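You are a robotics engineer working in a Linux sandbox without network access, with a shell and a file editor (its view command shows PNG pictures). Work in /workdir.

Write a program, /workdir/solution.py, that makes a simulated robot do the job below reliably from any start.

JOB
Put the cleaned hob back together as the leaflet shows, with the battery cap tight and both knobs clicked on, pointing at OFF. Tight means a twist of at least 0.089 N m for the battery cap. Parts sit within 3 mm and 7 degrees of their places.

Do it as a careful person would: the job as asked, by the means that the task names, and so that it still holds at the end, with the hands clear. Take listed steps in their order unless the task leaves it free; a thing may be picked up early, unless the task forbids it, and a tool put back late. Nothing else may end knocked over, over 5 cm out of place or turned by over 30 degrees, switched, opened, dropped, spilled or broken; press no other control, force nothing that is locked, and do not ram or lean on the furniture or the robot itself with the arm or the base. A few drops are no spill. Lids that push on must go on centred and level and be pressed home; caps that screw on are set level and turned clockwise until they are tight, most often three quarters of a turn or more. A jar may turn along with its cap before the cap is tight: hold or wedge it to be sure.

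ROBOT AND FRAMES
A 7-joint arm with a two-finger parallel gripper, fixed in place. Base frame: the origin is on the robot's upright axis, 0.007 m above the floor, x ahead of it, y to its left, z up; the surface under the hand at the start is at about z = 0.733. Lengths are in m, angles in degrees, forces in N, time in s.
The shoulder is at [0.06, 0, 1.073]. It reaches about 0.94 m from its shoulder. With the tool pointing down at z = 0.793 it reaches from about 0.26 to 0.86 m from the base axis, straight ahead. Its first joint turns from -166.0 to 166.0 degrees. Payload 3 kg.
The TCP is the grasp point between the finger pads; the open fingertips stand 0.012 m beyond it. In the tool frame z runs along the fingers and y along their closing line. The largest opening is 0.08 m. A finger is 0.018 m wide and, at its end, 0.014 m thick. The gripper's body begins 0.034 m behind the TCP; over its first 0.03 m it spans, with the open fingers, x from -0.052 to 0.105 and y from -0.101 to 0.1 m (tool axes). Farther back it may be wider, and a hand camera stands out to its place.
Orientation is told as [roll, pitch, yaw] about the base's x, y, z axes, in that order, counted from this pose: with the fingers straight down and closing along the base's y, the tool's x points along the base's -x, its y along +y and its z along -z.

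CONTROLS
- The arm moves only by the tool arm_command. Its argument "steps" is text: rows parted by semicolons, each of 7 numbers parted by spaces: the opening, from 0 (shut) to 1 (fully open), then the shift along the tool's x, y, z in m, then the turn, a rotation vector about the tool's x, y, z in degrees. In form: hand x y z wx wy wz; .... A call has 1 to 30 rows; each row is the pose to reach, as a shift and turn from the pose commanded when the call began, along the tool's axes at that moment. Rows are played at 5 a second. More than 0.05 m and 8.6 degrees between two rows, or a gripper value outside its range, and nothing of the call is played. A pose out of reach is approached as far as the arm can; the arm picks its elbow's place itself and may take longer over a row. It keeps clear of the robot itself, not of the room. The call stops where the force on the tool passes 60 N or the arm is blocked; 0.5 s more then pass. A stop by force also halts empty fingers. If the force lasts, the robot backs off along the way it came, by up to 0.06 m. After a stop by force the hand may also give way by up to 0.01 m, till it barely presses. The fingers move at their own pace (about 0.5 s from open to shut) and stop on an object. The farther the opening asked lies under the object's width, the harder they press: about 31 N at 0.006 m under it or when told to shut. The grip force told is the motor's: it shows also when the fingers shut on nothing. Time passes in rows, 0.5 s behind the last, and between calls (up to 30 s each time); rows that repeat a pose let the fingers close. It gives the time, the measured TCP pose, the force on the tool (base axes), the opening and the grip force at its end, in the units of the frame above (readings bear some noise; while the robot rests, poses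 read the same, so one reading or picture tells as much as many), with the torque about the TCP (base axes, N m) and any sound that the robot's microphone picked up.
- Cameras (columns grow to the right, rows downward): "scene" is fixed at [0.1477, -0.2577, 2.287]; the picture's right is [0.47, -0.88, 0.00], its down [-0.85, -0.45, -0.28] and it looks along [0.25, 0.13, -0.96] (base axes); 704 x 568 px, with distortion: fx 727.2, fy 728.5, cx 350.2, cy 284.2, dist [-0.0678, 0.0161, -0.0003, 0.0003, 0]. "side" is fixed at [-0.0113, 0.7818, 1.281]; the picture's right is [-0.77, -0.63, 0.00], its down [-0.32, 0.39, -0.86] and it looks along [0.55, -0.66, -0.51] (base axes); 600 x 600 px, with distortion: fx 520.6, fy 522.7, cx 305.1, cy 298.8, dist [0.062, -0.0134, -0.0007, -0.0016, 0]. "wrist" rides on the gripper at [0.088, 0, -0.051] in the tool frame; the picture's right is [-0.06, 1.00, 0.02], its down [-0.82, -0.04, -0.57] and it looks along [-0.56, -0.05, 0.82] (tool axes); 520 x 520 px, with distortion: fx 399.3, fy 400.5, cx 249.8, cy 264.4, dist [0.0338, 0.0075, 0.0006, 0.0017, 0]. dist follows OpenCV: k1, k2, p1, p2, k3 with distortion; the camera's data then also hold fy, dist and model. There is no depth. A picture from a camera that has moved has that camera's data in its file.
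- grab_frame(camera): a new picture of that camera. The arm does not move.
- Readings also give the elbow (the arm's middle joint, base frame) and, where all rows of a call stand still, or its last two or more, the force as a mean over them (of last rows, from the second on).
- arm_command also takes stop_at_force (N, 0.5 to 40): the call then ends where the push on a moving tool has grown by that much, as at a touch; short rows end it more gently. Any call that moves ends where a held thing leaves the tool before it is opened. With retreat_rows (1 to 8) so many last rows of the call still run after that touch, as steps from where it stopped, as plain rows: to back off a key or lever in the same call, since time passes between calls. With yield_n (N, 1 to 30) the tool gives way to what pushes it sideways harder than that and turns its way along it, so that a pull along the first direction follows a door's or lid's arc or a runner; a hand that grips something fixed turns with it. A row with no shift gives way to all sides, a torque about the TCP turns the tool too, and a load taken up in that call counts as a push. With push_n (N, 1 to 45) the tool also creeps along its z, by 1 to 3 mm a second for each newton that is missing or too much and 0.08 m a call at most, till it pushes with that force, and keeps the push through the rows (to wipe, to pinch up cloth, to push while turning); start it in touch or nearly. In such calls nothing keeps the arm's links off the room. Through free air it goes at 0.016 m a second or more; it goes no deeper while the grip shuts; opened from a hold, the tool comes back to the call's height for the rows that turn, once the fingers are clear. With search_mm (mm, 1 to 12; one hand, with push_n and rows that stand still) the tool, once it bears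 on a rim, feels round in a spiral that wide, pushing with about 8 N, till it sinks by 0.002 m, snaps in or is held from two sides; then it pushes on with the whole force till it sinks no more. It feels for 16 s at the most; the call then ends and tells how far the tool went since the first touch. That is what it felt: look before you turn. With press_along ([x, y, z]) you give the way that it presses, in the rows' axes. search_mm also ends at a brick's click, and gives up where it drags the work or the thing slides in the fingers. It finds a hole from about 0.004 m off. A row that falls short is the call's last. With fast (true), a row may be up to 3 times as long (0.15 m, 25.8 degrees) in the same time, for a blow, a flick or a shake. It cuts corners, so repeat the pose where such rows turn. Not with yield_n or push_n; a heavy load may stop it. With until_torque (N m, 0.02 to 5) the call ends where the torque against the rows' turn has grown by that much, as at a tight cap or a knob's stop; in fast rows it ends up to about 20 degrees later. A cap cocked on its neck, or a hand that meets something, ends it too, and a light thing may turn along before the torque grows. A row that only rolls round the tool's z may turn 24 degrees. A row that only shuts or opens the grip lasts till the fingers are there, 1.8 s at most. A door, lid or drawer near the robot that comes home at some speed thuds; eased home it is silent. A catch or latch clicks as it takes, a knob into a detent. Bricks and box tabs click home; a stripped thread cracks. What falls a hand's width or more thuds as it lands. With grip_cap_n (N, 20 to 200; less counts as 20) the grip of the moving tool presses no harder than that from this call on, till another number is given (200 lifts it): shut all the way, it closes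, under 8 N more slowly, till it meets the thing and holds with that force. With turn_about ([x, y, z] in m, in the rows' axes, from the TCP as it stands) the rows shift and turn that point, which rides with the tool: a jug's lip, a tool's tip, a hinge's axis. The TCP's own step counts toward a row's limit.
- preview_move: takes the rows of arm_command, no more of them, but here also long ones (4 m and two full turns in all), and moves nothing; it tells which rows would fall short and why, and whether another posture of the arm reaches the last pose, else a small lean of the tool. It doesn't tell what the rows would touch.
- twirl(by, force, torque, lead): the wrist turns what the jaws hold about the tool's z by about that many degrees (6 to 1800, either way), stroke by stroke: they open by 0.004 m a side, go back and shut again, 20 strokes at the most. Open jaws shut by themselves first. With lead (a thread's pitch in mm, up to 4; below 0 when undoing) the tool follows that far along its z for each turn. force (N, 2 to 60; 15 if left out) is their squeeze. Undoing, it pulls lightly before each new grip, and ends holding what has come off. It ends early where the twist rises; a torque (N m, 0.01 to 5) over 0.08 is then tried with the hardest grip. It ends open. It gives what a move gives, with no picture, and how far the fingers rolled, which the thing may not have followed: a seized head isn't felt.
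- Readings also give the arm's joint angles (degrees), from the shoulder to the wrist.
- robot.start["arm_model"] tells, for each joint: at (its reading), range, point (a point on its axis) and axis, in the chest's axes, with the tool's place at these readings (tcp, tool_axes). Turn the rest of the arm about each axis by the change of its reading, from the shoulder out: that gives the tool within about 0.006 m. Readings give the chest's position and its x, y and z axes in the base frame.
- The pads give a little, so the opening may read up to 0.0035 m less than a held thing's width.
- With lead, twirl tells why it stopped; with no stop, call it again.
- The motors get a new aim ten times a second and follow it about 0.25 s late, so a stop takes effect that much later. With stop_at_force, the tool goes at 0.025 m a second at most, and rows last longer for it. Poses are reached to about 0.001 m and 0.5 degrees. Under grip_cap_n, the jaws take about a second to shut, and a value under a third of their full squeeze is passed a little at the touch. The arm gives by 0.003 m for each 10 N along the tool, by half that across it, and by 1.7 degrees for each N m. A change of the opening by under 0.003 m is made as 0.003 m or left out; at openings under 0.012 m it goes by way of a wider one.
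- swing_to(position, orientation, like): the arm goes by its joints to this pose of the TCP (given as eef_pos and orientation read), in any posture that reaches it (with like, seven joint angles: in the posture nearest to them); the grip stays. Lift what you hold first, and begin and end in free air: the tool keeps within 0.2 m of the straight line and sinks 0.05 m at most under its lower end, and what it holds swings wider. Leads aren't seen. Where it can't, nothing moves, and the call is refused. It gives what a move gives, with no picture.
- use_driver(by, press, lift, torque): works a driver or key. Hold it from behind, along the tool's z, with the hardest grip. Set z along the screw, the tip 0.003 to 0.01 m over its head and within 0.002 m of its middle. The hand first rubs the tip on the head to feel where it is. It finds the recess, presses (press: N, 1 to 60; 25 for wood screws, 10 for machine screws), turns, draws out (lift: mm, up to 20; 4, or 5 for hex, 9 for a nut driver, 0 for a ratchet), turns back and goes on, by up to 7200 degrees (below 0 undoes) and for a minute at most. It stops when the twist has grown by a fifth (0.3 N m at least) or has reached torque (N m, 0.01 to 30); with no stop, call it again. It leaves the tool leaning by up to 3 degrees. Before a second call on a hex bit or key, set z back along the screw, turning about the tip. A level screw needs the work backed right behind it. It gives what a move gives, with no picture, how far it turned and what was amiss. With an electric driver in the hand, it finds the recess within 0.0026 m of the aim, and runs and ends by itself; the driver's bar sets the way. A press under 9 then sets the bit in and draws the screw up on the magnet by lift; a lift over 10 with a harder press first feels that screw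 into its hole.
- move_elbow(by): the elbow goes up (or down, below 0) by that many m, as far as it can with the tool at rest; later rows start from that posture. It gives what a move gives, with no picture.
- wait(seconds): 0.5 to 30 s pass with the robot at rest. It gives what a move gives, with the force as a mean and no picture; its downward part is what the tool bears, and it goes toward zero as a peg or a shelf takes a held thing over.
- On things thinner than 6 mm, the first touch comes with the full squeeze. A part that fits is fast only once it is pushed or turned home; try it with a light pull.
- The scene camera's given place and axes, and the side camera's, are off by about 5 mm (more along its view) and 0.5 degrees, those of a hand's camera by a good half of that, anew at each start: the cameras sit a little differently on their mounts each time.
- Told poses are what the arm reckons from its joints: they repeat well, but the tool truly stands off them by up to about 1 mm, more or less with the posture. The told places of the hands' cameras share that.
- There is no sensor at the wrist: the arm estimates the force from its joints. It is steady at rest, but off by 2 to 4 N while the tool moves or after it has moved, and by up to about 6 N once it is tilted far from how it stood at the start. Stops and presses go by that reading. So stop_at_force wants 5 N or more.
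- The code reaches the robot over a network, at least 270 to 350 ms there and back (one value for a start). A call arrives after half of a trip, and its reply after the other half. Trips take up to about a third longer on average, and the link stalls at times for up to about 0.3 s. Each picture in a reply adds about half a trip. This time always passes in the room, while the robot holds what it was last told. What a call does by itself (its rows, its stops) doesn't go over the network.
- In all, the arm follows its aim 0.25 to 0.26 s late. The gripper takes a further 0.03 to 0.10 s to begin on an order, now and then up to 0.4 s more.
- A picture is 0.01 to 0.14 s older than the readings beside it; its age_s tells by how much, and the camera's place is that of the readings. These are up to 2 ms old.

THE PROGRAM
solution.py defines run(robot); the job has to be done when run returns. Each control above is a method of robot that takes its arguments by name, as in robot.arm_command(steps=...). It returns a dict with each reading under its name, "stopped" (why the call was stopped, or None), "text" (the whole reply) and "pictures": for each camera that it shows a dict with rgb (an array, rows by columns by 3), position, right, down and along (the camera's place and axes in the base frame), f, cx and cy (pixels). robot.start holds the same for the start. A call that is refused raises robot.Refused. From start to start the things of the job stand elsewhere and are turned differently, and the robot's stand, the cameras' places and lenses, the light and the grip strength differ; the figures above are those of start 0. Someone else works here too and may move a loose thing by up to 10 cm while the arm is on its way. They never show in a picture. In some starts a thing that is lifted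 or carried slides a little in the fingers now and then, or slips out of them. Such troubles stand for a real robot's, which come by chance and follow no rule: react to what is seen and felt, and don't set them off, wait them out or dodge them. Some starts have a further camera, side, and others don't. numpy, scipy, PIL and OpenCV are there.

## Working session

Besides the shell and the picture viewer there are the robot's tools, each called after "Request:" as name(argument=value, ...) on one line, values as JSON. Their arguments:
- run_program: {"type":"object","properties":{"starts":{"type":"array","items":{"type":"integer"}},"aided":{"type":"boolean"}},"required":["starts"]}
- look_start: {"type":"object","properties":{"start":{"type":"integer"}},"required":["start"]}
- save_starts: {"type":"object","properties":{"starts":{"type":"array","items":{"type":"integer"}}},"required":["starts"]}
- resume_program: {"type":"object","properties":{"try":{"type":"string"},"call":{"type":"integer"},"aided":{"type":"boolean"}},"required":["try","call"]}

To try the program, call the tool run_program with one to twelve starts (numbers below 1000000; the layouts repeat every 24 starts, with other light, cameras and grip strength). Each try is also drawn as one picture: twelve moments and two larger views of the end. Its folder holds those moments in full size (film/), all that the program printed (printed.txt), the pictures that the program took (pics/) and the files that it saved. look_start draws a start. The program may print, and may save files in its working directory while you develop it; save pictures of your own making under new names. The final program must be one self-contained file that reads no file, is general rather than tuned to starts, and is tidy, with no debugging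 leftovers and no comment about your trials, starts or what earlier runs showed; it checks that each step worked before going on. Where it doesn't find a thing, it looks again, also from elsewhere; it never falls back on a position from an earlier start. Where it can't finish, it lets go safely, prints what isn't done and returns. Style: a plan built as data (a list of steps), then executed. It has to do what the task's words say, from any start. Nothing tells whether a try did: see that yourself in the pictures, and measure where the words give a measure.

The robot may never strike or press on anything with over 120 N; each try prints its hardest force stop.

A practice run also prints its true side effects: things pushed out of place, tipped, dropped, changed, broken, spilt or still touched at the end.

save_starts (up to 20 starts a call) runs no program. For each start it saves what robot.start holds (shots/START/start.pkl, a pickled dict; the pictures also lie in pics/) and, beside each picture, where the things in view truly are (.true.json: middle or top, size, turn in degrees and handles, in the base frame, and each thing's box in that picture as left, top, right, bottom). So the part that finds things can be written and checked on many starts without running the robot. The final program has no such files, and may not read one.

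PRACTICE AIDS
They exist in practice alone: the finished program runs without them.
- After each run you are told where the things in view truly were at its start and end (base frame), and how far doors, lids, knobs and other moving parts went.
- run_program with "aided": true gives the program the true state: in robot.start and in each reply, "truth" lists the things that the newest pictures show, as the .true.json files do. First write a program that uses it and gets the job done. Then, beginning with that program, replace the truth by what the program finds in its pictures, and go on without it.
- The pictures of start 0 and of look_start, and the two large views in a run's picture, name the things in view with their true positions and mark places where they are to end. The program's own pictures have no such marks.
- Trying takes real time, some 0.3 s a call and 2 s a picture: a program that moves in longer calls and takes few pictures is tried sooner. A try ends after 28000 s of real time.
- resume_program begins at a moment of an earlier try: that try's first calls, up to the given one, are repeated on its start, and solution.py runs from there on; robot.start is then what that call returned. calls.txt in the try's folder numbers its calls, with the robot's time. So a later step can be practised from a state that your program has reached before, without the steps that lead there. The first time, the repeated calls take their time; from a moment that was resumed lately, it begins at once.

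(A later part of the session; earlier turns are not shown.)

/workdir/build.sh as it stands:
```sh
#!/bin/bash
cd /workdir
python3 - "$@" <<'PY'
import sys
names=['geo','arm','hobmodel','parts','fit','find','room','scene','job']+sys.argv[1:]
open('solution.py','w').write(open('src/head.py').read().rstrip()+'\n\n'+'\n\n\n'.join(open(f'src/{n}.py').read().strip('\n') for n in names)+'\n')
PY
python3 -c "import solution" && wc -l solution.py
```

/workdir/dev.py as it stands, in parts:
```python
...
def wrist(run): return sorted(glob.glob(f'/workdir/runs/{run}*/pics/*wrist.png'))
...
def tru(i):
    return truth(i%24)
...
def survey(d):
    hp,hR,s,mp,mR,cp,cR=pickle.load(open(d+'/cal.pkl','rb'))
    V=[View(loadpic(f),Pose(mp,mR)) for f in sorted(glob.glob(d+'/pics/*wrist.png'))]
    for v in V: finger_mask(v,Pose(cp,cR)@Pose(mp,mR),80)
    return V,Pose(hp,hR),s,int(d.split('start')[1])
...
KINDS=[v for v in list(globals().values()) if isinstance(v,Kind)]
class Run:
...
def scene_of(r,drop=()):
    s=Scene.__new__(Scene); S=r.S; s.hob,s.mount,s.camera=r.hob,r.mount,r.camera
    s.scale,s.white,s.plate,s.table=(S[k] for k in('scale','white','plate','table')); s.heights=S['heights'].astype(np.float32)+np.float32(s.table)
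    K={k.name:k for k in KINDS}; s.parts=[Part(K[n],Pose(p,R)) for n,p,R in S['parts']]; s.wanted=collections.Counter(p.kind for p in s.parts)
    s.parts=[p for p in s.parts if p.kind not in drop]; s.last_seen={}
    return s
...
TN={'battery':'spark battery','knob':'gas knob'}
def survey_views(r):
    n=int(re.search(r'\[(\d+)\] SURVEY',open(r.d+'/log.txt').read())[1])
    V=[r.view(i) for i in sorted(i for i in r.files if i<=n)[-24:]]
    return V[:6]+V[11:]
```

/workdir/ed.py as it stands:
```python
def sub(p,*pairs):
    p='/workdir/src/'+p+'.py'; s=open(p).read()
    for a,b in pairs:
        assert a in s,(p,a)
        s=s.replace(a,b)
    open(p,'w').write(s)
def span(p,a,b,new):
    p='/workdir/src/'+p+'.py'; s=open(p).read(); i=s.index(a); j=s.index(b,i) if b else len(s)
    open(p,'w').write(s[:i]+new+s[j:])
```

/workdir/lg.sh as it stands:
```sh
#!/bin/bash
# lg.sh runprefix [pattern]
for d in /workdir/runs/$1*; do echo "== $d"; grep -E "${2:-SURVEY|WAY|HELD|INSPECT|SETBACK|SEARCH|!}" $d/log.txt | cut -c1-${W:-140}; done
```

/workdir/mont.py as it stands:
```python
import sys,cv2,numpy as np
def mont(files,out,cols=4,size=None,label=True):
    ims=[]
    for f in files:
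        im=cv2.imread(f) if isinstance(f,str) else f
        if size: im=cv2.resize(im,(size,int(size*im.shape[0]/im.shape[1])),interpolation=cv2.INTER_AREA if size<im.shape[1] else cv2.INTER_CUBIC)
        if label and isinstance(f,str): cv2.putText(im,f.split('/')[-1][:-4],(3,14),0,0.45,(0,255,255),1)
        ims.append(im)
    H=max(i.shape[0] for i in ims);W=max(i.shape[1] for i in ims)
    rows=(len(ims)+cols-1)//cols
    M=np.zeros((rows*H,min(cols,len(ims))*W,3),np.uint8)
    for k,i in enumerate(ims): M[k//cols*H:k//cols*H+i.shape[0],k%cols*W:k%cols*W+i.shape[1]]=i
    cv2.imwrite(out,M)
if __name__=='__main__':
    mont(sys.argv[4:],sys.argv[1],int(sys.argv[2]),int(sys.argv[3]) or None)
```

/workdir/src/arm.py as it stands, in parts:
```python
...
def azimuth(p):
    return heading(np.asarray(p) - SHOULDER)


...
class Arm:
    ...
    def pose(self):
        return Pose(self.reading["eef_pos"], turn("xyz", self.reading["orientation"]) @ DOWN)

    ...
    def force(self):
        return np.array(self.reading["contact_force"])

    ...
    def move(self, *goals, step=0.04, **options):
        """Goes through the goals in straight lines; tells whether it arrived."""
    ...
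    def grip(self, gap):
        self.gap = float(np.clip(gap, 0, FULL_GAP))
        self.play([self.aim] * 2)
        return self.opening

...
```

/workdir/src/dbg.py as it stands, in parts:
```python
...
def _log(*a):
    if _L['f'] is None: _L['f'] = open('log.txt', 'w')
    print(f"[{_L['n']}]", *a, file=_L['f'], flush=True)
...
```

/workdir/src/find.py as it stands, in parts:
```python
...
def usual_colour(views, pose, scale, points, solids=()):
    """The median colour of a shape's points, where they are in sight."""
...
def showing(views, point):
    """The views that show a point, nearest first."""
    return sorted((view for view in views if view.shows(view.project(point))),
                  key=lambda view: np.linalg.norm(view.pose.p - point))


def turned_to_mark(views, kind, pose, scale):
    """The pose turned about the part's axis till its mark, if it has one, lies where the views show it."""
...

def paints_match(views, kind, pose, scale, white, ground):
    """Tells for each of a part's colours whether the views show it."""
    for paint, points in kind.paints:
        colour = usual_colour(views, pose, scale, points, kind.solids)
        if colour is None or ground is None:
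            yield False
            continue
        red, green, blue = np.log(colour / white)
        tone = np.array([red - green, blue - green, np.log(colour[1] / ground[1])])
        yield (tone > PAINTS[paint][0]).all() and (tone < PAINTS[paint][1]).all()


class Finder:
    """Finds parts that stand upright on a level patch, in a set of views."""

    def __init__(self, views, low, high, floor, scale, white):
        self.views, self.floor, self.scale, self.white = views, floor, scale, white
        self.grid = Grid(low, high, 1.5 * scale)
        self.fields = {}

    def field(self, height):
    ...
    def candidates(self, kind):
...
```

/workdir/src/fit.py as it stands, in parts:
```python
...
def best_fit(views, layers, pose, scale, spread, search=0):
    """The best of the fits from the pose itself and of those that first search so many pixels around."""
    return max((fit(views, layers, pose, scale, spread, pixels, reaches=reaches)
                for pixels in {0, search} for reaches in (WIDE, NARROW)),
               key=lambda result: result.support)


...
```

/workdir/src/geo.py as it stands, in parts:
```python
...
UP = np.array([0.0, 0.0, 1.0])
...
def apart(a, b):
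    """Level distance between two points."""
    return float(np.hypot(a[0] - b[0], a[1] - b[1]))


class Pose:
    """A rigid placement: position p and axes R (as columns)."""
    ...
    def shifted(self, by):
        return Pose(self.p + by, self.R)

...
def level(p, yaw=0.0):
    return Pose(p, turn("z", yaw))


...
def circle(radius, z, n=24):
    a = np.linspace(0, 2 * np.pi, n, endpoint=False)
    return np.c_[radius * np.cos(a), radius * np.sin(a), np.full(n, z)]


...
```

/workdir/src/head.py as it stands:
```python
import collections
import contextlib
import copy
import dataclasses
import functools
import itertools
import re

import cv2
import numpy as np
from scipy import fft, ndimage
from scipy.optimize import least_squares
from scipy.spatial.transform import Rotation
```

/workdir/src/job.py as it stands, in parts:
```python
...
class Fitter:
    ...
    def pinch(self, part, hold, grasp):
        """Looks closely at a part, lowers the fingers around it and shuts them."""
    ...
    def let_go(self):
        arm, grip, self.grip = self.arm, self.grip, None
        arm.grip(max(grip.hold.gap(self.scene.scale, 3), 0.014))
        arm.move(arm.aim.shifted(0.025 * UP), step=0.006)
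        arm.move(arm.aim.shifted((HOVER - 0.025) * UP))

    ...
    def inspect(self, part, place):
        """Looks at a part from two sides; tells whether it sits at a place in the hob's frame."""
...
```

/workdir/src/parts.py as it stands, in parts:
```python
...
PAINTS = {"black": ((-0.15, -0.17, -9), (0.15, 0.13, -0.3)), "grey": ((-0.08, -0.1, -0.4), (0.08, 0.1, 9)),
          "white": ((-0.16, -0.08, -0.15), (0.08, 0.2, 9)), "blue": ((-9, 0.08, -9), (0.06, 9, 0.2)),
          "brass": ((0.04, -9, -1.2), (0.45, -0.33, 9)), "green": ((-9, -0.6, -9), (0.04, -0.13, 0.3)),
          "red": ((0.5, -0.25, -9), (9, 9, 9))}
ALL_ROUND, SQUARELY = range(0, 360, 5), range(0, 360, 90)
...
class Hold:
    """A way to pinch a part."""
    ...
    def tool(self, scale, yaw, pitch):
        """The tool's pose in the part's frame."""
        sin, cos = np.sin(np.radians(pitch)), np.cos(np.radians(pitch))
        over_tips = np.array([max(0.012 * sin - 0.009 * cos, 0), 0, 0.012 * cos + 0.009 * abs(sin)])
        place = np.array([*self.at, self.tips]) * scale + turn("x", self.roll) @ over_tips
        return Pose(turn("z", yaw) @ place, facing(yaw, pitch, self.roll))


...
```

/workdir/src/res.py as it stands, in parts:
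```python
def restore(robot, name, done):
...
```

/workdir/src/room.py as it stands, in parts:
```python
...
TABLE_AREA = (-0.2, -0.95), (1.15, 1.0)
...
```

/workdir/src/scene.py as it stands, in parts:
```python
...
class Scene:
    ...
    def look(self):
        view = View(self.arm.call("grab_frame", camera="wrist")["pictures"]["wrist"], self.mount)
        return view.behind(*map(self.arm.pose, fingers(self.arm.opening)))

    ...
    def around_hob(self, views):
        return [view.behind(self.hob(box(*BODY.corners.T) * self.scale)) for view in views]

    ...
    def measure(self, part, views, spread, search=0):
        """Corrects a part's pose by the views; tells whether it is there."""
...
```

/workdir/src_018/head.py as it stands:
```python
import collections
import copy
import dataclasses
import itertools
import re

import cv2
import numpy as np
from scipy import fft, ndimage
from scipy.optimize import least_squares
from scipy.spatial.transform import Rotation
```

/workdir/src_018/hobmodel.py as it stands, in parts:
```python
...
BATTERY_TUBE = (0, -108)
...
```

Request:
run_program(starts=[129,130,131])

```text
start 129: the program ran to its end; ended at 71 s after 19 calls; force stops 0; side effects: hob battery cap is still touched; picture: runs/028_start129/film.png
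truly, at the start (base frame, m): demonstration hob middle [0.421, -0.035, 0.792], turned -104.0 degrees; wide-holed drip bowl middle [0.594, 0.326, 0.751], turned -173.0 degrees; large burner head middle [0.64, -0.229, 0.753], turned -25.0 degrees; large flame ring middle [0.725, 0.38, 0.75], turned -154.0 degrees; large burner cap middle [0.712, -0.457, 0.751], turned -66.0 degrees; pan support middle [0.375, 0.316, 0.773], turned -97.0 degrees; narrow-holed drip bowl middle [0.551, -0.409, 0.751], turned -79.0 degrees; small burner head middle [0.724, -0.366, 0.753], turned -172.0 degrees; small flame ring middle [0.586, 0.547, 0.75], turned 120.0 degrees; small burner cap middle [0.769, 0.257, 0.751], turned 67.0 degrees; pan support middle [0.338, -0.362, 0.773], turned -101.0 degrees; spark battery middle [0.296, -0.486, 0.769], turned -132.0 degrees; gas knob middle [0.543, -0.542, 0.757], turned 179.0 degrees; gas knob middle [0.478, 0.473, 0.757], turned -177.0 degrees; battery cap middle [0.383, 0.491, 0.756], turned -61.0 degrees
truly, at the end (base frame, m): demonstration hob middle [0.421, -0.035, 0.792], turned -104.0 degrees; wide-holed drip bowl middle [0.594, 0.326, 0.751], turned -173.0 degrees; large burner head middle [0.64, -0.229, 0.753], turned -25.0 degrees; large flame ring middle [0.725, 0.38, 0.75], turned -154.0 degrees; large burner cap middle [0.712, -0.457, 0.751], turned -66.0 degrees; pan support middle [0.375, 0.316, 0.773], turned -97.0 degrees; narrow-holed drip bowl middle [0.551, -0.409, 0.751], turned -79.0 degrees; small burner head middle [0.724, -0.366, 0.753], turned -172.0 degrees; small flame ring middle [0.586, 0.547, 0.75], turned 120.0 degrees; small burner cap middle [0.769, 0.257, 0.751], turned 67.0 degrees; pan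 support middle [0.338, -0.362, 0.773], turned -101.0 degrees; spark battery middle [0.296, -0.486, 0.769], turned -132.0 degrees; gas knob middle [0.543, -0.542, 0.757], turned 179.0 degrees; gas knob middle [0.478, 0.473, 0.757], turned -177.0 degrees; battery cap middle [0.379, 0.487, 0.768], turned -72.0 degrees
off CLINGS by 15

start 130: the program ran to its end; ended at 424 s after 95 calls; force stops 0; side effects: hob battery cap is still touched; picture: runs/028_start130/film.png
truly, at the start (base frame, m): demonstration hob middle [0.467, -0.057, 0.792], turned -92.0 degrees; wide-holed drip bowl middle [0.638, 0.27, 0.75], turned -165.0 degrees; large burner head middle [0.642, -0.555, 0.753], turned -138.0 degrees; large flame ring middle [0.698, -0.283, 0.749], turned -170.0 degrees; large burner cap middle [0.727, 0.047, 0.751], turned -167.0 degrees; pan support middle [0.399, 0.279, 0.773], turned -93.0 degrees; narrow-holed drip bowl middle [0.612, -0.401, 0.75], turned -75.0 degrees; small burner head middle [0.616, 0.544, 0.753], turned -9.0 degrees; small flame ring middle [0.678, -0.124, 0.749], turned 120.0 degrees; small burner cap middle [0.831, -0.389, 0.751], turned 80.0 degrees; pan support middle [0.43, -0.405, 0.773], turned -95.0 degrees; spark battery middle [0.298, -0.419, 0.769], turned 61.0 degrees; gas knob middle [0.41, 0.507, 0.756], turned -109.0 degrees; gas knob middle [0.467, -0.63, 0.756], turned -143.0 degrees; battery cap middle [0.524, 0.364, 0.755], turned -72.0 degrees
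truly, at the end (base frame, m): demonstration hob middle [0.467, -0.057, 0.792], turned -92.0 degrees; wide-holed drip bowl middle [0.638, 0.27, 0.75], turned -165.0 degrees; large burner head middle [0.642, -0.555, 0.753], turned -138.0 degrees; large flame ring middle [0.698, -0.283, 0.749], turned -170.0 degrees; large burner cap middle [0.727, 0.047, 0.751], turned -167.0 degrees; pan support middle [0.399, 0.279, 0.773], turned -93.0 degrees; narrow-holed drip bowl middle [0.612, -0.401, 0.75], turned -75.0 degrees; small burner head middle [0.616, 0.544, 0.753], turned -9.0 degrees; small flame ring middle [0.678, -0.124, 0.749], turned 120.0 degrees; small burner cap middle [0.831, -0.389, 0.751], turned 80.0 degrees; pan support middle [0.43, -0.405, 0.773], turned -95.0 degrees; spark battery middle [0.298, -0.419, 0.769], turned 61.0 degrees; gas knob middle [0.41, 0.507, 0.756], turned -109.0 degrees; gas knob middle [0.467, -0.63, 0.756], turned -143.0 degrees; battery cap middle [0.524, 0.359, 0.768], turned -66.0 degrees; soda crystals box middle [0.951, 0.281, 0.809], turned -50.0 degrees
off ok
p20 ok
off CLINGS by 15

start 131: the program ran to its end; ended at 69 s after 19 calls; force stops 0; side effects: hob battery cap is still touched; picture: runs/028_start131/film.png
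truly, at the start (base frame, m): demonstration hob middle [0.438, 0.101, 0.798], turned -91.0 degrees; wide-holed drip bowl middle [0.667, -0.211, 0.757], turned -108.0 degrees; large burner head middle [0.692, -0.044, 0.759], turned -41.0 degrees; large flame ring middle [0.784, -0.2, 0.756], turned -116.0 degrees; large burner cap middle [0.638, 0.139, 0.757], turned -135.0 degrees; pan support middle [0.343, 0.452, 0.779], turned -85.0 degrees; narrow-holed drip bowl middle [0.587, 0.458, 0.757], turned -95.0 degrees; small burner head middle [0.725, -0.34, 0.759], turned -169.0 degrees; small flame ring middle [0.747, 0.422, 0.756], turned 99.0 degrees; small burner cap middle [0.403, 0.592, 0.757], turned 158.0 degrees; pan support middle [0.369, -0.333, 0.779], turned -170.0 degrees; spark battery middle [0.346, -0.479, 0.775], turned 10.0 degrees; gas knob middle [0.584, -0.478, 0.763], turned -154.0 degrees; gas knob middle [0.895, -0.147, 0.763], turned 126.0 degrees; battery cap middle [0.259, 0.585, 0.762], turned 105.0 degrees
truly, at the end (base frame, m): demonstration hob middle [0.438, 0.101, 0.798], turned -91.0 degrees; wide-holed drip bowl middle [0.667, -0.211, 0.757], turned -108.0 degrees; large burner head middle [0.692, -0.044, 0.759], turned -41.0 degrees; large flame ring middle [0.784, -0.2, 0.756], turned -116.0 degrees; large burner cap middle [0.638, 0.139, 0.757], turned -135.0 degrees; pan support middle [0.343, 0.452, 0.779], turned -85.0 degrees; narrow-holed drip bowl middle [0.587, 0.458, 0.757], turned -95.0 degrees; small burner head middle [0.725, -0.34, 0.759], turned -169.0 degrees; small flame ring middle [0.747, 0.422, 0.756], turned 99.0 degrees; small burner cap middle [0.403, 0.592, 0.757], turned 158.0 degrees; pan support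 middle [0.369, -0.333, 0.779], turned -170.0 degrees; spark battery middle [0.346, -0.479, 0.775], turned 10.0 degrees; gas knob middle [0.584, -0.478, 0.763], turned -154.0 degrees; gas knob middle [0.895, -0.147, 0.763], turned 126.0 degrees; battery cap middle [0.264, 0.585, 0.774], turned 106.0 degrees
off CLINGS by 15
```

```bash
cd /workdir && python3 - <<'E'
import glob,cv2
from mont import mont
ims=[]
for d in ['028_start129','028_start130','028_start131','026_start129','026_start130','026_start131','026_start132','024_start131']:
    fs=sorted(glob.glob(f'runs/{d}/pics/*wrist.png'),key=lambda f:int(f.split('/')[-1].split('_')[0]))
    ims.append(cv2.convertScaleAbs(cv2.resize(cv2.imread(fs[-1])[310:490,130:430],None,fx=2,fy=2,interpolation=cv2.INTER_CUBIC),alpha=1.7))
mont(ims,'v/a1.png',3,540)
E
```

```text
(no output)
```

View /workdir/v/a1.png

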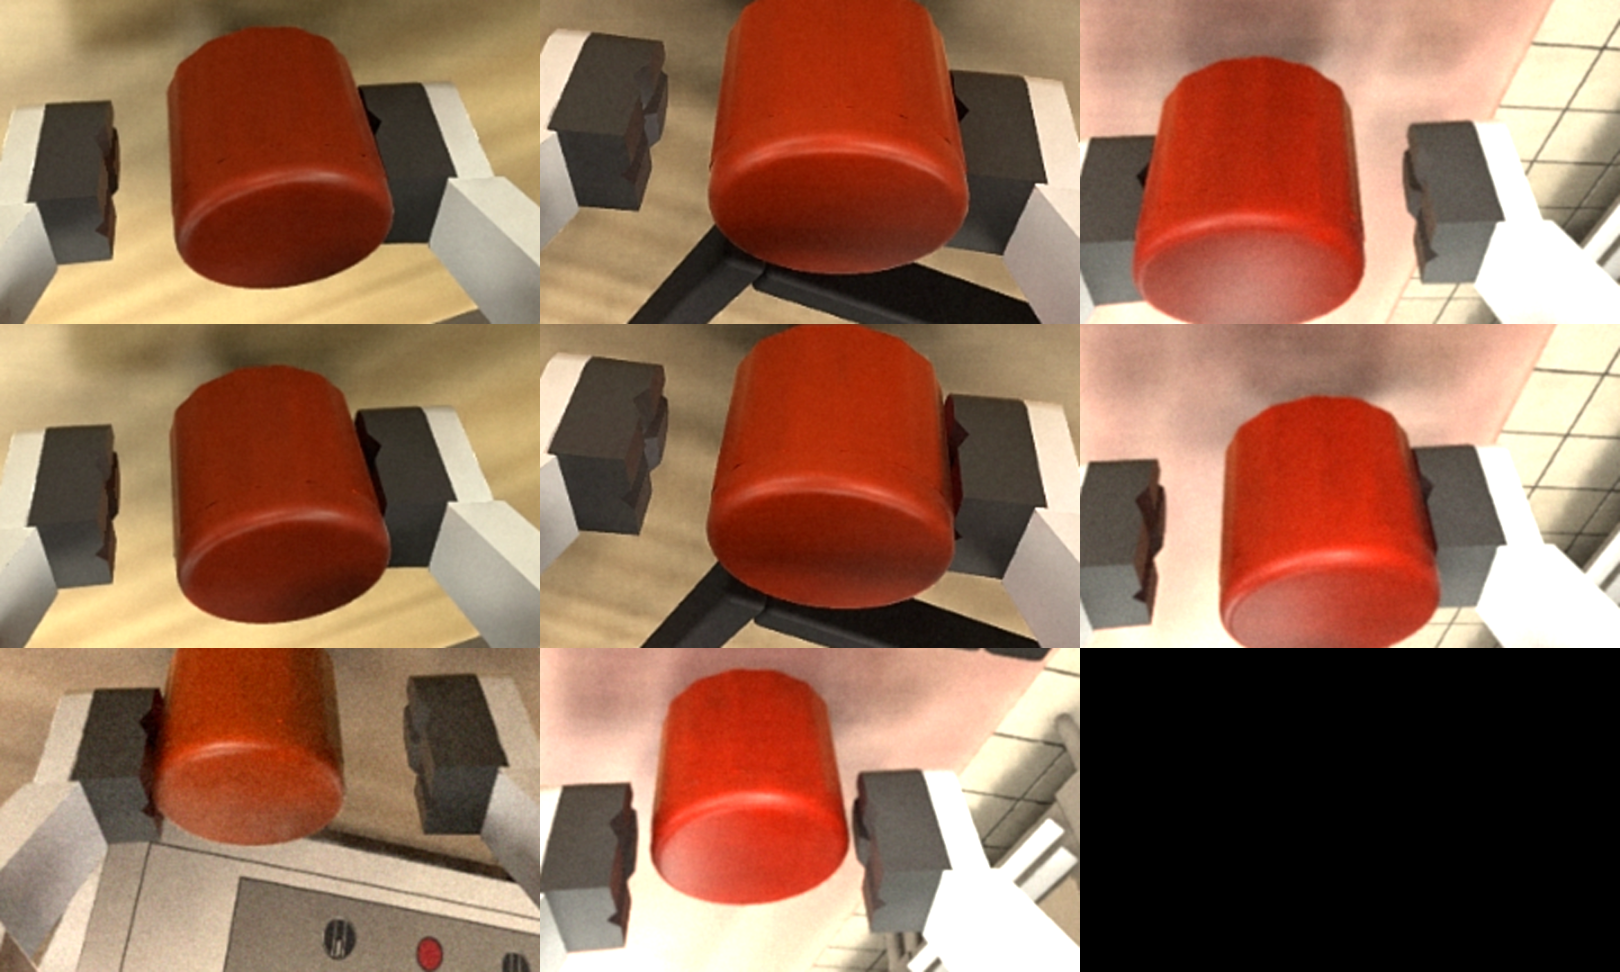

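```bash
cd /workdir && python3 - <<'E'
import re
s=open('src/x3.py').read()
s=re.sub(r"for label, hold, pitch in .*:", "for label, hold, pitch in [('p20', Hold(30, 3), 20), ('p20 high', Hold(30, 7), 20), ('p15', Hold(30, 3), 15), ('p30', Hold(30, 3), 30), ('off p20', Hold(30, 3, at=(3, 0)), 20), ('p10', Hold(30, 3), 10)]:", s)
open('src/x3.py','w').write(s)
E
./build.sh dbg res x3
```

```text
1798 solution.py
```

Request:
run_program(starts=[129,130,131])

```text
start 129: the program crashed; ended at 906 s after 208 calls; force stops 0; side effects: none; picture: runs/029_start129/film.png
truly, at the start (base frame, m): demonstration hob middle [0.421, -0.035, 0.792], turned -104.0 degrees; wide-holed drip bowl middle [0.594, 0.326, 0.751], turned -173.0 degrees; large burner head middle [0.64, -0.229, 0.753], turned -25.0 degrees; large flame ring middle [0.725, 0.38, 0.75], turned -154.0 degrees; large burner cap middle [0.712, -0.457, 0.751], turned -66.0 degrees; pan support middle [0.375, 0.316, 0.773], turned -97.0 degrees; narrow-holed drip bowl middle [0.551, -0.409, 0.751], turned -79.0 degrees; small burner head middle [0.724, -0.366, 0.753], turned -172.0 degrees; small flame ring middle [0.586, 0.547, 0.75], turned 120.0 degrees; small burner cap middle [0.769, 0.257, 0.751], turned 67.0 degrees; pan support middle [0.338, -0.362, 0.773], turned -101.0 degrees; spark battery middle [0.296, -0.486, 0.769], turned -132.0 degrees; gas knob middle [0.543, -0.542, 0.757], turned 179.0 degrees; gas knob middle [0.478, 0.473, 0.757], turned -177.0 degrees; battery cap middle [0.383, 0.491, 0.756], turned -61.0 degrees
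truly, at the end (base frame, m): demonstration hob middle [0.421, -0.035, 0.792], turned -104.0 degrees; wide-holed drip bowl middle [0.594, 0.326, 0.751], turned -173.0 degrees; large burner head middle [0.64, -0.229, 0.753], turned -25.0 degrees; large flame ring middle [0.725, 0.38, 0.75], turned -154.0 degrees; large burner cap middle [0.712, -0.457, 0.751], turned -66.0 degrees; pan support middle [0.375, 0.316, 0.773], turned -97.0 degrees; narrow-holed drip bowl middle [0.551, -0.409, 0.751], turned -79.0 degrees; small burner head middle [0.724, -0.366, 0.753], turned -172.0 degrees; small flame ring middle [0.586, 0.547, 0.75], turned 120.0 degrees; small burner cap middle [0.769, 0.257, 0.751], turned 67.0 degrees; pan support middle [0.338, -0.362, 0.773], turned -101.0 degrees; spark battery middle [0.296, -0.486, 0.769], turned -132.0 degrees; gas knob middle [0.543, -0.542, 0.757], turned 179.0 degrees; gas knob middle [0.478, 0.473, 0.757], turned -177.0 degrees; battery cap middle [0.377, 0.578, 0.756], turned -58.0 degrees
p20 ok
p20 high ok
p15 ok
p30 ok
off p20 ok
Traceback (most recent call last):
  File "solution.py", line 1777, in run
    part = s.loose(BATTERY_CAP)[0]
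           ~~~~~~~~~~~~~~~~~~~~^^^
IndexError: list index out of range

start 130: the program ran to its end; ended at 1037 s after 229 calls; force stops 0; side effects: none; picture: runs/029_start130/film.png
truly, at the start (base frame, m): demonstration hob middle [0.467, -0.057, 0.792], turned -92.0 degrees; wide-holed drip bowl middle [0.638, 0.27, 0.75], turned -165.0 degrees; large burner head middle [0.642, -0.555, 0.753], turned -138.0 degrees; large flame ring middle [0.698, -0.283, 0.749], turned -170.0 degrees; large burner cap middle [0.727, 0.047, 0.751], turned -167.0 degrees; pan support middle [0.399, 0.279, 0.773], turned -93.0 degrees; narrow-holed drip bowl middle [0.612, -0.401, 0.75], turned -75.0 degrees; small burner head middle [0.616, 0.544, 0.753], turned -9.0 degrees; small flame ring middle [0.678, -0.124, 0.749], turned 120.0 degrees; small burner cap middle [0.831, -0.389, 0.751], turned 80.0 degrees; pan support middle [0.43, -0.405, 0.773], turned -95.0 degrees; spark battery middle [0.298, -0.419, 0.769], turned 61.0 degrees; gas knob middle [0.41, 0.507, 0.756], turned -109.0 degrees; gas knob middle [0.467, -0.63, 0.756], turned -143.0 degrees; battery cap middle [0.524, 0.364, 0.755], turned -72.0 degrees
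truly, at the end (base frame, m): demonstration hob middle [0.467, -0.057, 0.792], turned -92.0 degrees; wide-holed drip bowl middle [0.638, 0.27, 0.75], turned -165.0 degrees; large burner head middle [0.642, -0.555, 0.753], turned -138.0 degrees; large flame ring middle [0.698, -0.283, 0.749], turned -170.0 degrees; large burner cap middle [0.727, 0.047, 0.751], turned -167.0 degrees; pan support middle [0.365, 0.353, 0.773], turned -95.0 degrees; narrow-holed drip bowl middle [0.612, -0.401, 0.75], turned -75.0 degrees; small burner head middle [0.616, 0.544, 0.753], turned -9.0 degrees; small flame ring middle [0.678, -0.124, 0.749], turned 120.0 degrees; small burner cap middle [0.831, -0.389, 0.751], turned 80.0 degrees; pan support middle [0.43, -0.405, 0.773], turned -95.0 degrees; spark battery middle [0.298, -0.419, 0.769], turned 61.0 degrees; gas knob middle [0.41, 0.507, 0.756], turned -109.0 degrees; gas knob middle [0.467, -0.63, 0.756], turned -143.0 degrees; battery cap middle [0.524, 0.366, 0.755], turned -69.0 degrees; soda crystals box middle [0.951, 0.281, 0.809], turned -50.0 degrees
p20 ok
p20 high ok
p15 ok
p30 ok
off p20 ok
p10 ok

start 131: the program ran to its end; ended at 1014 s after 229 calls; force stops 0; side effects: none; picture: runs/029_start131/film.png
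truly, at the start (base frame, m): demonstration hob middle [0.438, 0.101, 0.798], turned -91.0 degrees; wide-holed drip bowl middle [0.667, -0.211, 0.757], turned -108.0 degrees; large burner head middle [0.692, -0.044, 0.759], turned -41.0 degrees; large flame ring middle [0.784, -0.2, 0.756], turned -116.0 degrees; large burner cap middle [0.638, 0.139, 0.757], turned -135.0 degrees; pan support middle [0.343, 0.452, 0.779], turned -85.0 degrees; narrow-holed drip bowl middle [0.587, 0.458, 0.757], turned -95.0 degrees; small burner head middle [0.725, -0.34, 0.759], turned -169.0 degrees; small flame ring middle [0.747, 0.422, 0.756], turned 99.0 degrees; small burner cap middle [0.403, 0.592, 0.757], turned 158.0 degrees; pan support middle [0.369, -0.333, 0.779], turned -170.0 degrees; spark battery middle [0.346, -0.479, 0.775], turned 10.0 degrees; gas knob middle [0.584, -0.478, 0.763], turned -154.0 degrees; gas knob middle [0.895, -0.147, 0.763], turned 126.0 degrees; battery cap middle [0.259, 0.585, 0.762], turned 105.0 degrees
truly, at the end (base frame, m): demonstration hob middle [0.438, 0.101, 0.798], turned -91.0 degrees; wide-holed drip bowl middle [0.667, -0.211, 0.757], turned -108.0 degrees; large burner head middle [0.692, -0.044, 0.759], turned -41.0 degrees; large flame ring middle [0.784, -0.2, 0.756], turned -116.0 degrees; large burner cap middle [0.638, 0.139, 0.757], turned -135.0 degrees; pan support middle [0.343, 0.452, 0.779], turned -85.0 degrees; narrow-holed drip bowl middle [0.587, 0.458, 0.757], turned -95.0 degrees; small burner head middle [0.725, -0.34, 0.759], turned -169.0 degrees; small flame ring middle [0.747, 0.422, 0.756], turned 99.0 degrees; small burner cap middle [0.403, 0.592, 0.757], turned 158.0 degrees; pan support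 middle [0.369, -0.333, 0.779], turned -170.0 degrees; spark battery middle [0.346, -0.479, 0.775], turned 10.0 degrees; gas knob middle [0.584, -0.478, 0.763], turned -154.0 degrees; gas knob middle [0.895, -0.147, 0.763], turned 126.0 degrees; battery cap middle [0.256, 0.587, 0.762], turned 111.0 degrees
p20 ok
p20 high ok
p15 ok
p30 ok
off p20 ok
p10 ok
```

```bash
cd /workdir
cat > src/x3.py <<'E'
def run(robot):
    f = restore(robot, '020_start134', 11); s, arm = f.scene, f.arm
    part = f.stacks[BATTERY_TUBE][-1]; part.pose = level(part.pose.p); hold = Hold(30, 5)
    az = azimuth(part.pose.p)
    f.pinch(part, hold, hold.tool(s.scale, az + 40, 20))
    held = f.grip.held; P = part.pose
    at = lambda a, dz=0: (P @ hold.tool(s.scale, az + a, 20)).shifted(dz * UP / 1000)
    for k in range(12):
        Ms = []
        for a in (35, 25, 10, -5, -20, -40):
            arm.move(at(a, -1.2 - 0.2 * k)); Ms.append((arm.reading['moment'][2], round(arm.force[2])))
        _log('STROKE', k, ' '.join('%.2f/%d' % m for m in Ms), arm.opening, arm.sounds)
        arm.grip(0.037); arm.move(at(40, -0.2 * k)); 
        s.measure(part, [s.look()], [0.5, 0.5, 3, 0, 0, 0]); _log('Z', (part.pose.p - P.p) * 1e3)
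        arm.grip(0)
    f.let_go()
    f.inspect(part, Pose(np.array([0, -108, 1.7]) * s.scale))
E
./build.sh dbg res x3
```

```text
1784 solution.py
```

Request:
resume_program(try="020_start134", call=283)

```text
start 134: the program ran to its end; ended at 888 s after 138 calls; force stops 0; side effects: none; picture: runs/030_start134/film.png
truly, at the start (base frame, m): demonstration hob middle [0.416, -0.046, 0.794], turned -97.0 degrees; wide-holed drip bowl middle [0.601, 0.295, 0.753], turned -122.0 degrees; large burner head middle [0.798, 0.26, 0.756], turned -1.0 degrees; large flame ring middle [0.812, 0.394, 0.752], turned -18.0 degrees; large burner cap middle [0.632, -0.269, 0.754], turned 64.0 degrees; pan support middle [0.425, 0.31, 0.775], turned -4.0 degrees; narrow-holed drip bowl middle [0.712, -0.518, 0.753], turned -101.0 degrees; small burner head middle [0.665, -0.149, 0.756], turned 134.0 degrees; small flame ring middle [0.71, 0.327, 0.752], turned -130.0 degrees; small burner cap middle [0.59, -0.473, 0.754], turned 19.0 degrees; pan support middle [0.354, -0.384, 0.775], turned -11.0 degrees; spark battery middle [0.403, -0.555, 0.771], turned 9.0 degrees; gas knob middle [0.554, 0.444, 0.759], turned 23.0 degrees; gas knob middle [0.495, -0.466, 0.759], turned -113.0 degrees; battery cap middle [0.622, 0.439, 0.758], turned -167.0 degrees
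truly, at the end (base frame, m): demonstration hob middle [0.415, -0.046, 0.794], turned -97.0 degrees; wide-holed drip bowl middle [0.466, 0.05, 0.822], turned -131.0 degrees; large burner head middle [0.465, 0.051, 0.83], turned -97.0 degrees; large flame ring middle [0.466, 0.052, 0.84], turned -175.0 degrees; large burner cap middle [0.466, 0.051, 0.848], turned 89.0 degrees; pan support middle [0.425, 0.31, 0.775], turned -4.0 degrees; narrow-holed drip bowl middle [0.443, -0.153, 0.822], turned -72.0 degrees; small burner head middle [0.442, -0.152, 0.83], turned -96.0 degrees; small flame ring middle [0.442, -0.152, 0.84], turned 178.0 degrees; small burner cap middle [0.443, -0.151, 0.848], turned 42.0 degrees; pan support middle [0.354, -0.384, 0.775], turned -11.0 degrees; spark battery middle [0.31, -0.033, 0.81], turned 63.0 degrees; gas knob middle [0.554, 0.444, 0.759], turned 23.0 degrees; gas knob middle [0.495, -0.466, 0.759], turned -113.0 degrees; battery cap middle [0.311, -0.034, 0.829], turned 141.0 degrees
```

```bash
cd /workdir && d=$(ls runs | tail -1); W=170 ./lg.sh $d 'STROKE|Z |INSPECT|!|SETBACK'; sed -n 14,24p runs/$d/log.txt | cut -c1-180
```

```text
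== /workdir/runs/030_start134
[17] STROKE 0 0.02/9 0.04/8 0.11/6 0.01/8 0.05/9 -0.10/10 0.0282 []
[20] Z [-0.1 -0.3  0.2]
[27] STROKE 1 0.16/-1 0.09/-1 0.04/0 0.02/2 0.01/1 -0.06/0 0.0288 []
[30] Z [ 0.1  0.1 -0.6]
[37] STROKE 2 -0.02/7 0.03/6 0.06/5 -0.03/4 -0.06/5 -0.10/5 0.0282 []
[40] Z [ 0.3 -0.  -1.2]
[47] STROKE 3 0.00/0 0.10/4 -0.02/3 0.09/1 0.03/4 0.02/1 0.0282 []
[50] Z [ 0.2  0.  -1.7]
[57] STROKE 4 0.22/0 0.01/7 0.05/6 0.04/1 0.12/10 -0.08/6 0.0285 []
[60] Z [ 0.4  0.  -1.9]
[67] STROKE 5 0.15/-2 0.05/-1 0.15/-1 0.03/0 0.00/-4 -0.14/-4 0.0282 []
[70] Z [ 0.1  0.2 -2.2]
[77] STROKE 6 0.10/18 0.08/10 0.03/7 0.11/9 -0.04/9 0.01/9 0.0282 []
[80] Z [ 0.4 -1.1 -2.7]
[87] STROKE 7 0.14/13 0.17/6 0.08/6 0.06/10 0.02/6 -0.04/3 0.0285 []
[90] Z [ 0.1 -1.1 -2.8]
[97] STROKE 8 0.02/2 0.15/0 -0.02/0 -0.11/0 -0.01/1 0.05/0 0.0282 []
[100] Z [-0.6 -0.3 -2.9]
[107] STROKE 9 0.12/11 0.69/4 0.70/0 0.49/5 0.46/8 0.40/4 0.0282 []
[110] Z [-0.9 -0.  -2.8]
[117] STROKE 10 0.76/1 0.48/-1 0.68/1 0.53/0 0.66/-1 0.44/-2 0.0282 []
[120] Z [-1.   0.1 -2.8]
[127] STROKE 11 0.66/4 0.56/3 0.73/3 0.59/3 0.61/5 0.37/3 0.0282 []
[130] Z [-0.8 -0.  -2.8]
[138] INSPECT battery cap True [ 0.1 -0.  -0.2] [-0.1  0.1  0.1]
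[15]    . arm_command  691.1 [0.3105, -0.0338, 0.8393] [0.3, 19.6, -12.5] F [-0.4, 4.3, 7.7] M 0.01 o 0.0282 J [-36, -10, 30, 169, 11, 40, -4]
[16]    . arm_command  692.5 [0.3105, -0.0338, 0.8393] [0.3, 19.6, -27.7] F [-1.1, 1.2, 8.9] M 0.05 o 0.0282 J [-36, -10, 28, 169, 18, 40, 3]
[17]    . arm_command  694.1 [0.3105, -0.0338, 0.8391] [0.3, 19.8, -47.5] F [-2.0, 2.1, 10.1] M -0.1 o 0.0282 J [-39, -11, 30, 170, 29, 39, 12]
[17] STROKE 0 0.02/9 0.04/8 0.11/6 0.01/8 0.05/9 -0.10/10 0.0282 []
[18]    . arm_command  696.0 [0.3105, -0.0338, 0.8391] [0.4, 19.7, -47.4] F [-0.6, 0.6, 0.5] M -0.09 o 0.0371 J [-39, -11, 30, 170, 29, 39, 12]
[19]    . arm_command  699.8 [0.3104, -0.0341, 0.8377] [-0.1, 19.9, 32.1] F [-0.8, -0.3, -0.2] M 0.13 o 0.0371 J [-34, -12, 34, 172, -8, 35, -26]
[20]   fit measure 1 search 0 d [-0.1 -0.3  0.2] [0. 0. 0.] sup 0.86/0.86 n 87
[20] Z [-0.1 -0.3  0.2]
[21]    . arm_command  701.9 [0.3104, -0.0342, 0.8378] [-0.1, 19.8, 32.0] F [-0.8, -0.3, -0.1] M 0.13 o 0.0288 J [-34, -12, 34, 172, -7, 35, -26]
[22]    . arm_command  702.9 [0.3104, -0.0342, 0.8378] [0.0, 19.9, 27.5] F [-0.9, 2.3, -0.7] M 0.16 o 0.0288 J [-34, -11, 34, 171, -6, 36, -24]
[23]    . arm_command  704.1 [0.3104, -0.0341, 0.8377] [-0.1, 19.9, 17.3] F [-1.4, 1.9, -0.6] M 0.09 o 0.0288 J [-35, -10, 33, 170, -2, 37, -19]
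```

```bash
cd /workdir
cp -r src src_020 && python3 - <<'E'
from ed import *
span('find','def paints_match','class Finder','''def paint_errors(views, kind, pose, scale, white, ground):
    """Tells for each of a part's colours how far from it the views are."""
    for paint, points in kind.paints:
        colour = usual_colour(views, pose, scale, points, kind.solids)
        if colour is None or ground is None:
            yield 1.0
            continue
        # Where it is overexposed, a colour loses the light's cast.
        red, green, blue = np.log(colour / [white, white if colour.max() < 250 else np.ones(3)]).T
        tones = np.c_[red - green, blue - green, np.full(2, np.log(colour[1] / ground[1]))]
        yield np.abs(tones - np.clip(tones, *PAINTS[paint])).sum(1).min()


''')
sub('parts',('"red": ((0.5, -0.25, -9), (9, 9, 9))','"red": ((0.55, -0.7, -9), (9, 9, 9))'))
E
sed -n 1,12p ed.py; grep -n 'class Finder' -B4 src/find.py
cat > t13.py <<'E'
from dev import *
import sys
out=[]
_p=peaks
def peaks(score,least,spacing,most): return _p(score,least*0.6,spacing,150 if most==25 else 6)
import dev; dev.peaks=peaks
for d in sorted(glob.glob('runs/0*/survey.pkl'))[int(sys.argv[1])::2]:
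    name=d.split('/')[1]
    if name[:3] not in ('015','018','020') and name!='019_start5': continue
    r=Run(name); V=survey_views(r)
    s=scene_of(r); V=s.around_hob(V); i=int(name.split('start')[1])
    F=Finder(V,*TABLE_AREA,s.table,s.scale,s.white)
    for k in KINDS:
        for rank,pose in enumerate(F.candidates(k)):
            W=showing(V,pose.p)[:4]; pose=turned_to_mark(W,k,pose,s.scale)
            g=usual_colour(W,pose,s.scale,circle(k.radius+12,0),k.solids)
            e=sum(paint_errors(W,k,pose,s.scale,s.white,g))
            what=[t['name'] for t in tru(i) if apart(pose.p,t['centre'])<.012]
            true=TN.get(k.name,k.name) in what
            if e<0.3 or true:
                f=best_fit(W,k.layers,pose,s.scale,[2,2,0,0,0,5*bool(k.period)],6) if rank<40 or true or e<.05 else None
                out.append((i,k.name,rank,true,e,f.support if f else -1,len(W),what,pose.p[:2].round(3)))
pickle.dump(out,open(f'v/cands{sys.argv[1]}.pkl','wb'))
E
(OMP_NUM_THREADS=1 python3 t13.py 0 > v/o0.txt 2>&1 &) ; OMP_NUM_THREADS=1 timeout 570 /usr/bin/time -v python3 t13.py 1 2>&1 | grep -E 'Maxim|Elapsed|Error|line'
```

```text
def sub(p,*pairs):
    p='/workdir/src/'+p+'.py'; s=open(p).read()
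    for a,b in pairs:
        assert a in s,(p,a)
        s=s.replace(a,b)
    open(p,'w').write(s)
def span(p,a,b,new):
    p='/workdir/src/'+p+'.py'; s=open(p).read(); i=s.index(a); j=s.index(b,i) if b else len(s)
    open(p,'w').write(s[:i]+new+s[j:])
44-        tones = np.c_[red - green, blue - green, np.full(2, np.log(colour[1] / ground[1]))]
45-        yield np.abs(tones - np.clip(tones, *PAINTS[paint])).sum(1).min()
46-
47-
48:class Finder:
```

```bash
cd /workdir && ls && wc -l src/*.py && cat build.sh && cat ed.py
```

```text
build.sh
ca.sh
dev.py
e.py
ed.py
hobfit.pkl
lastpics.py
lg.sh
m1.py
m2.py
m3.py
mont.py
off.py
pics
runs
shots
show.py
solution.py
src
src_018
src_020
start0
t.py
t10.py
t11.py
t12.py
t13.py
t2.py
t3.py
t4.py
t5.py
t6.py
t7.py
t8.py
t9.py
tab.py
tab2.py
v
   150 src/arm.py
    25 src/arm0.py
    25 src/base0.py
   317 src/collect.py
    64 src/dbg.py
   140 src/find.py
   165 src/fit.py
   246 src/geo.py
    14 src/head.py
    15 src/hobmodel.py
   405 src/job.py
   163 src/parts.py
    18 src/res.py
   122 src/room.py
   244 src/scene.py
    16 src/x1.py
    39 src/x2.py
    17 src/x3.py
  2185 total
#!/bin/bash
cd /workdir
python3 - "$@" <<'PY'
import sys
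names=['geo','arm','hobmodel','parts','fit','find','room','scene','job']+sys.argv[1:]
open('solution.py','w').write(open('src/head.py').read().rstrip()+'\n\n'+'\n\n\n'.join(open(f'src/{n}.py').read().strip('\n') for n in names)+'\n')
PY
python3 -c "import solution" && wc -l solution.py
def sub(p,*pairs):
    p='/workdir/src/'+p+'.py'; s=open(p).read()
    for a,b in pairs:
        assert a in s,(p,a)
        s=s.replace(a,b)
    open(p,'w').write(s)
def span(p,a,b,new):
    p='/workdir/src/'+p+'.py'; s=open(p).read(); i=s.index(a); j=s.index(b,i) if b else len(s)
    open(p,'w').write(s[:i]+new+s[j:])
```

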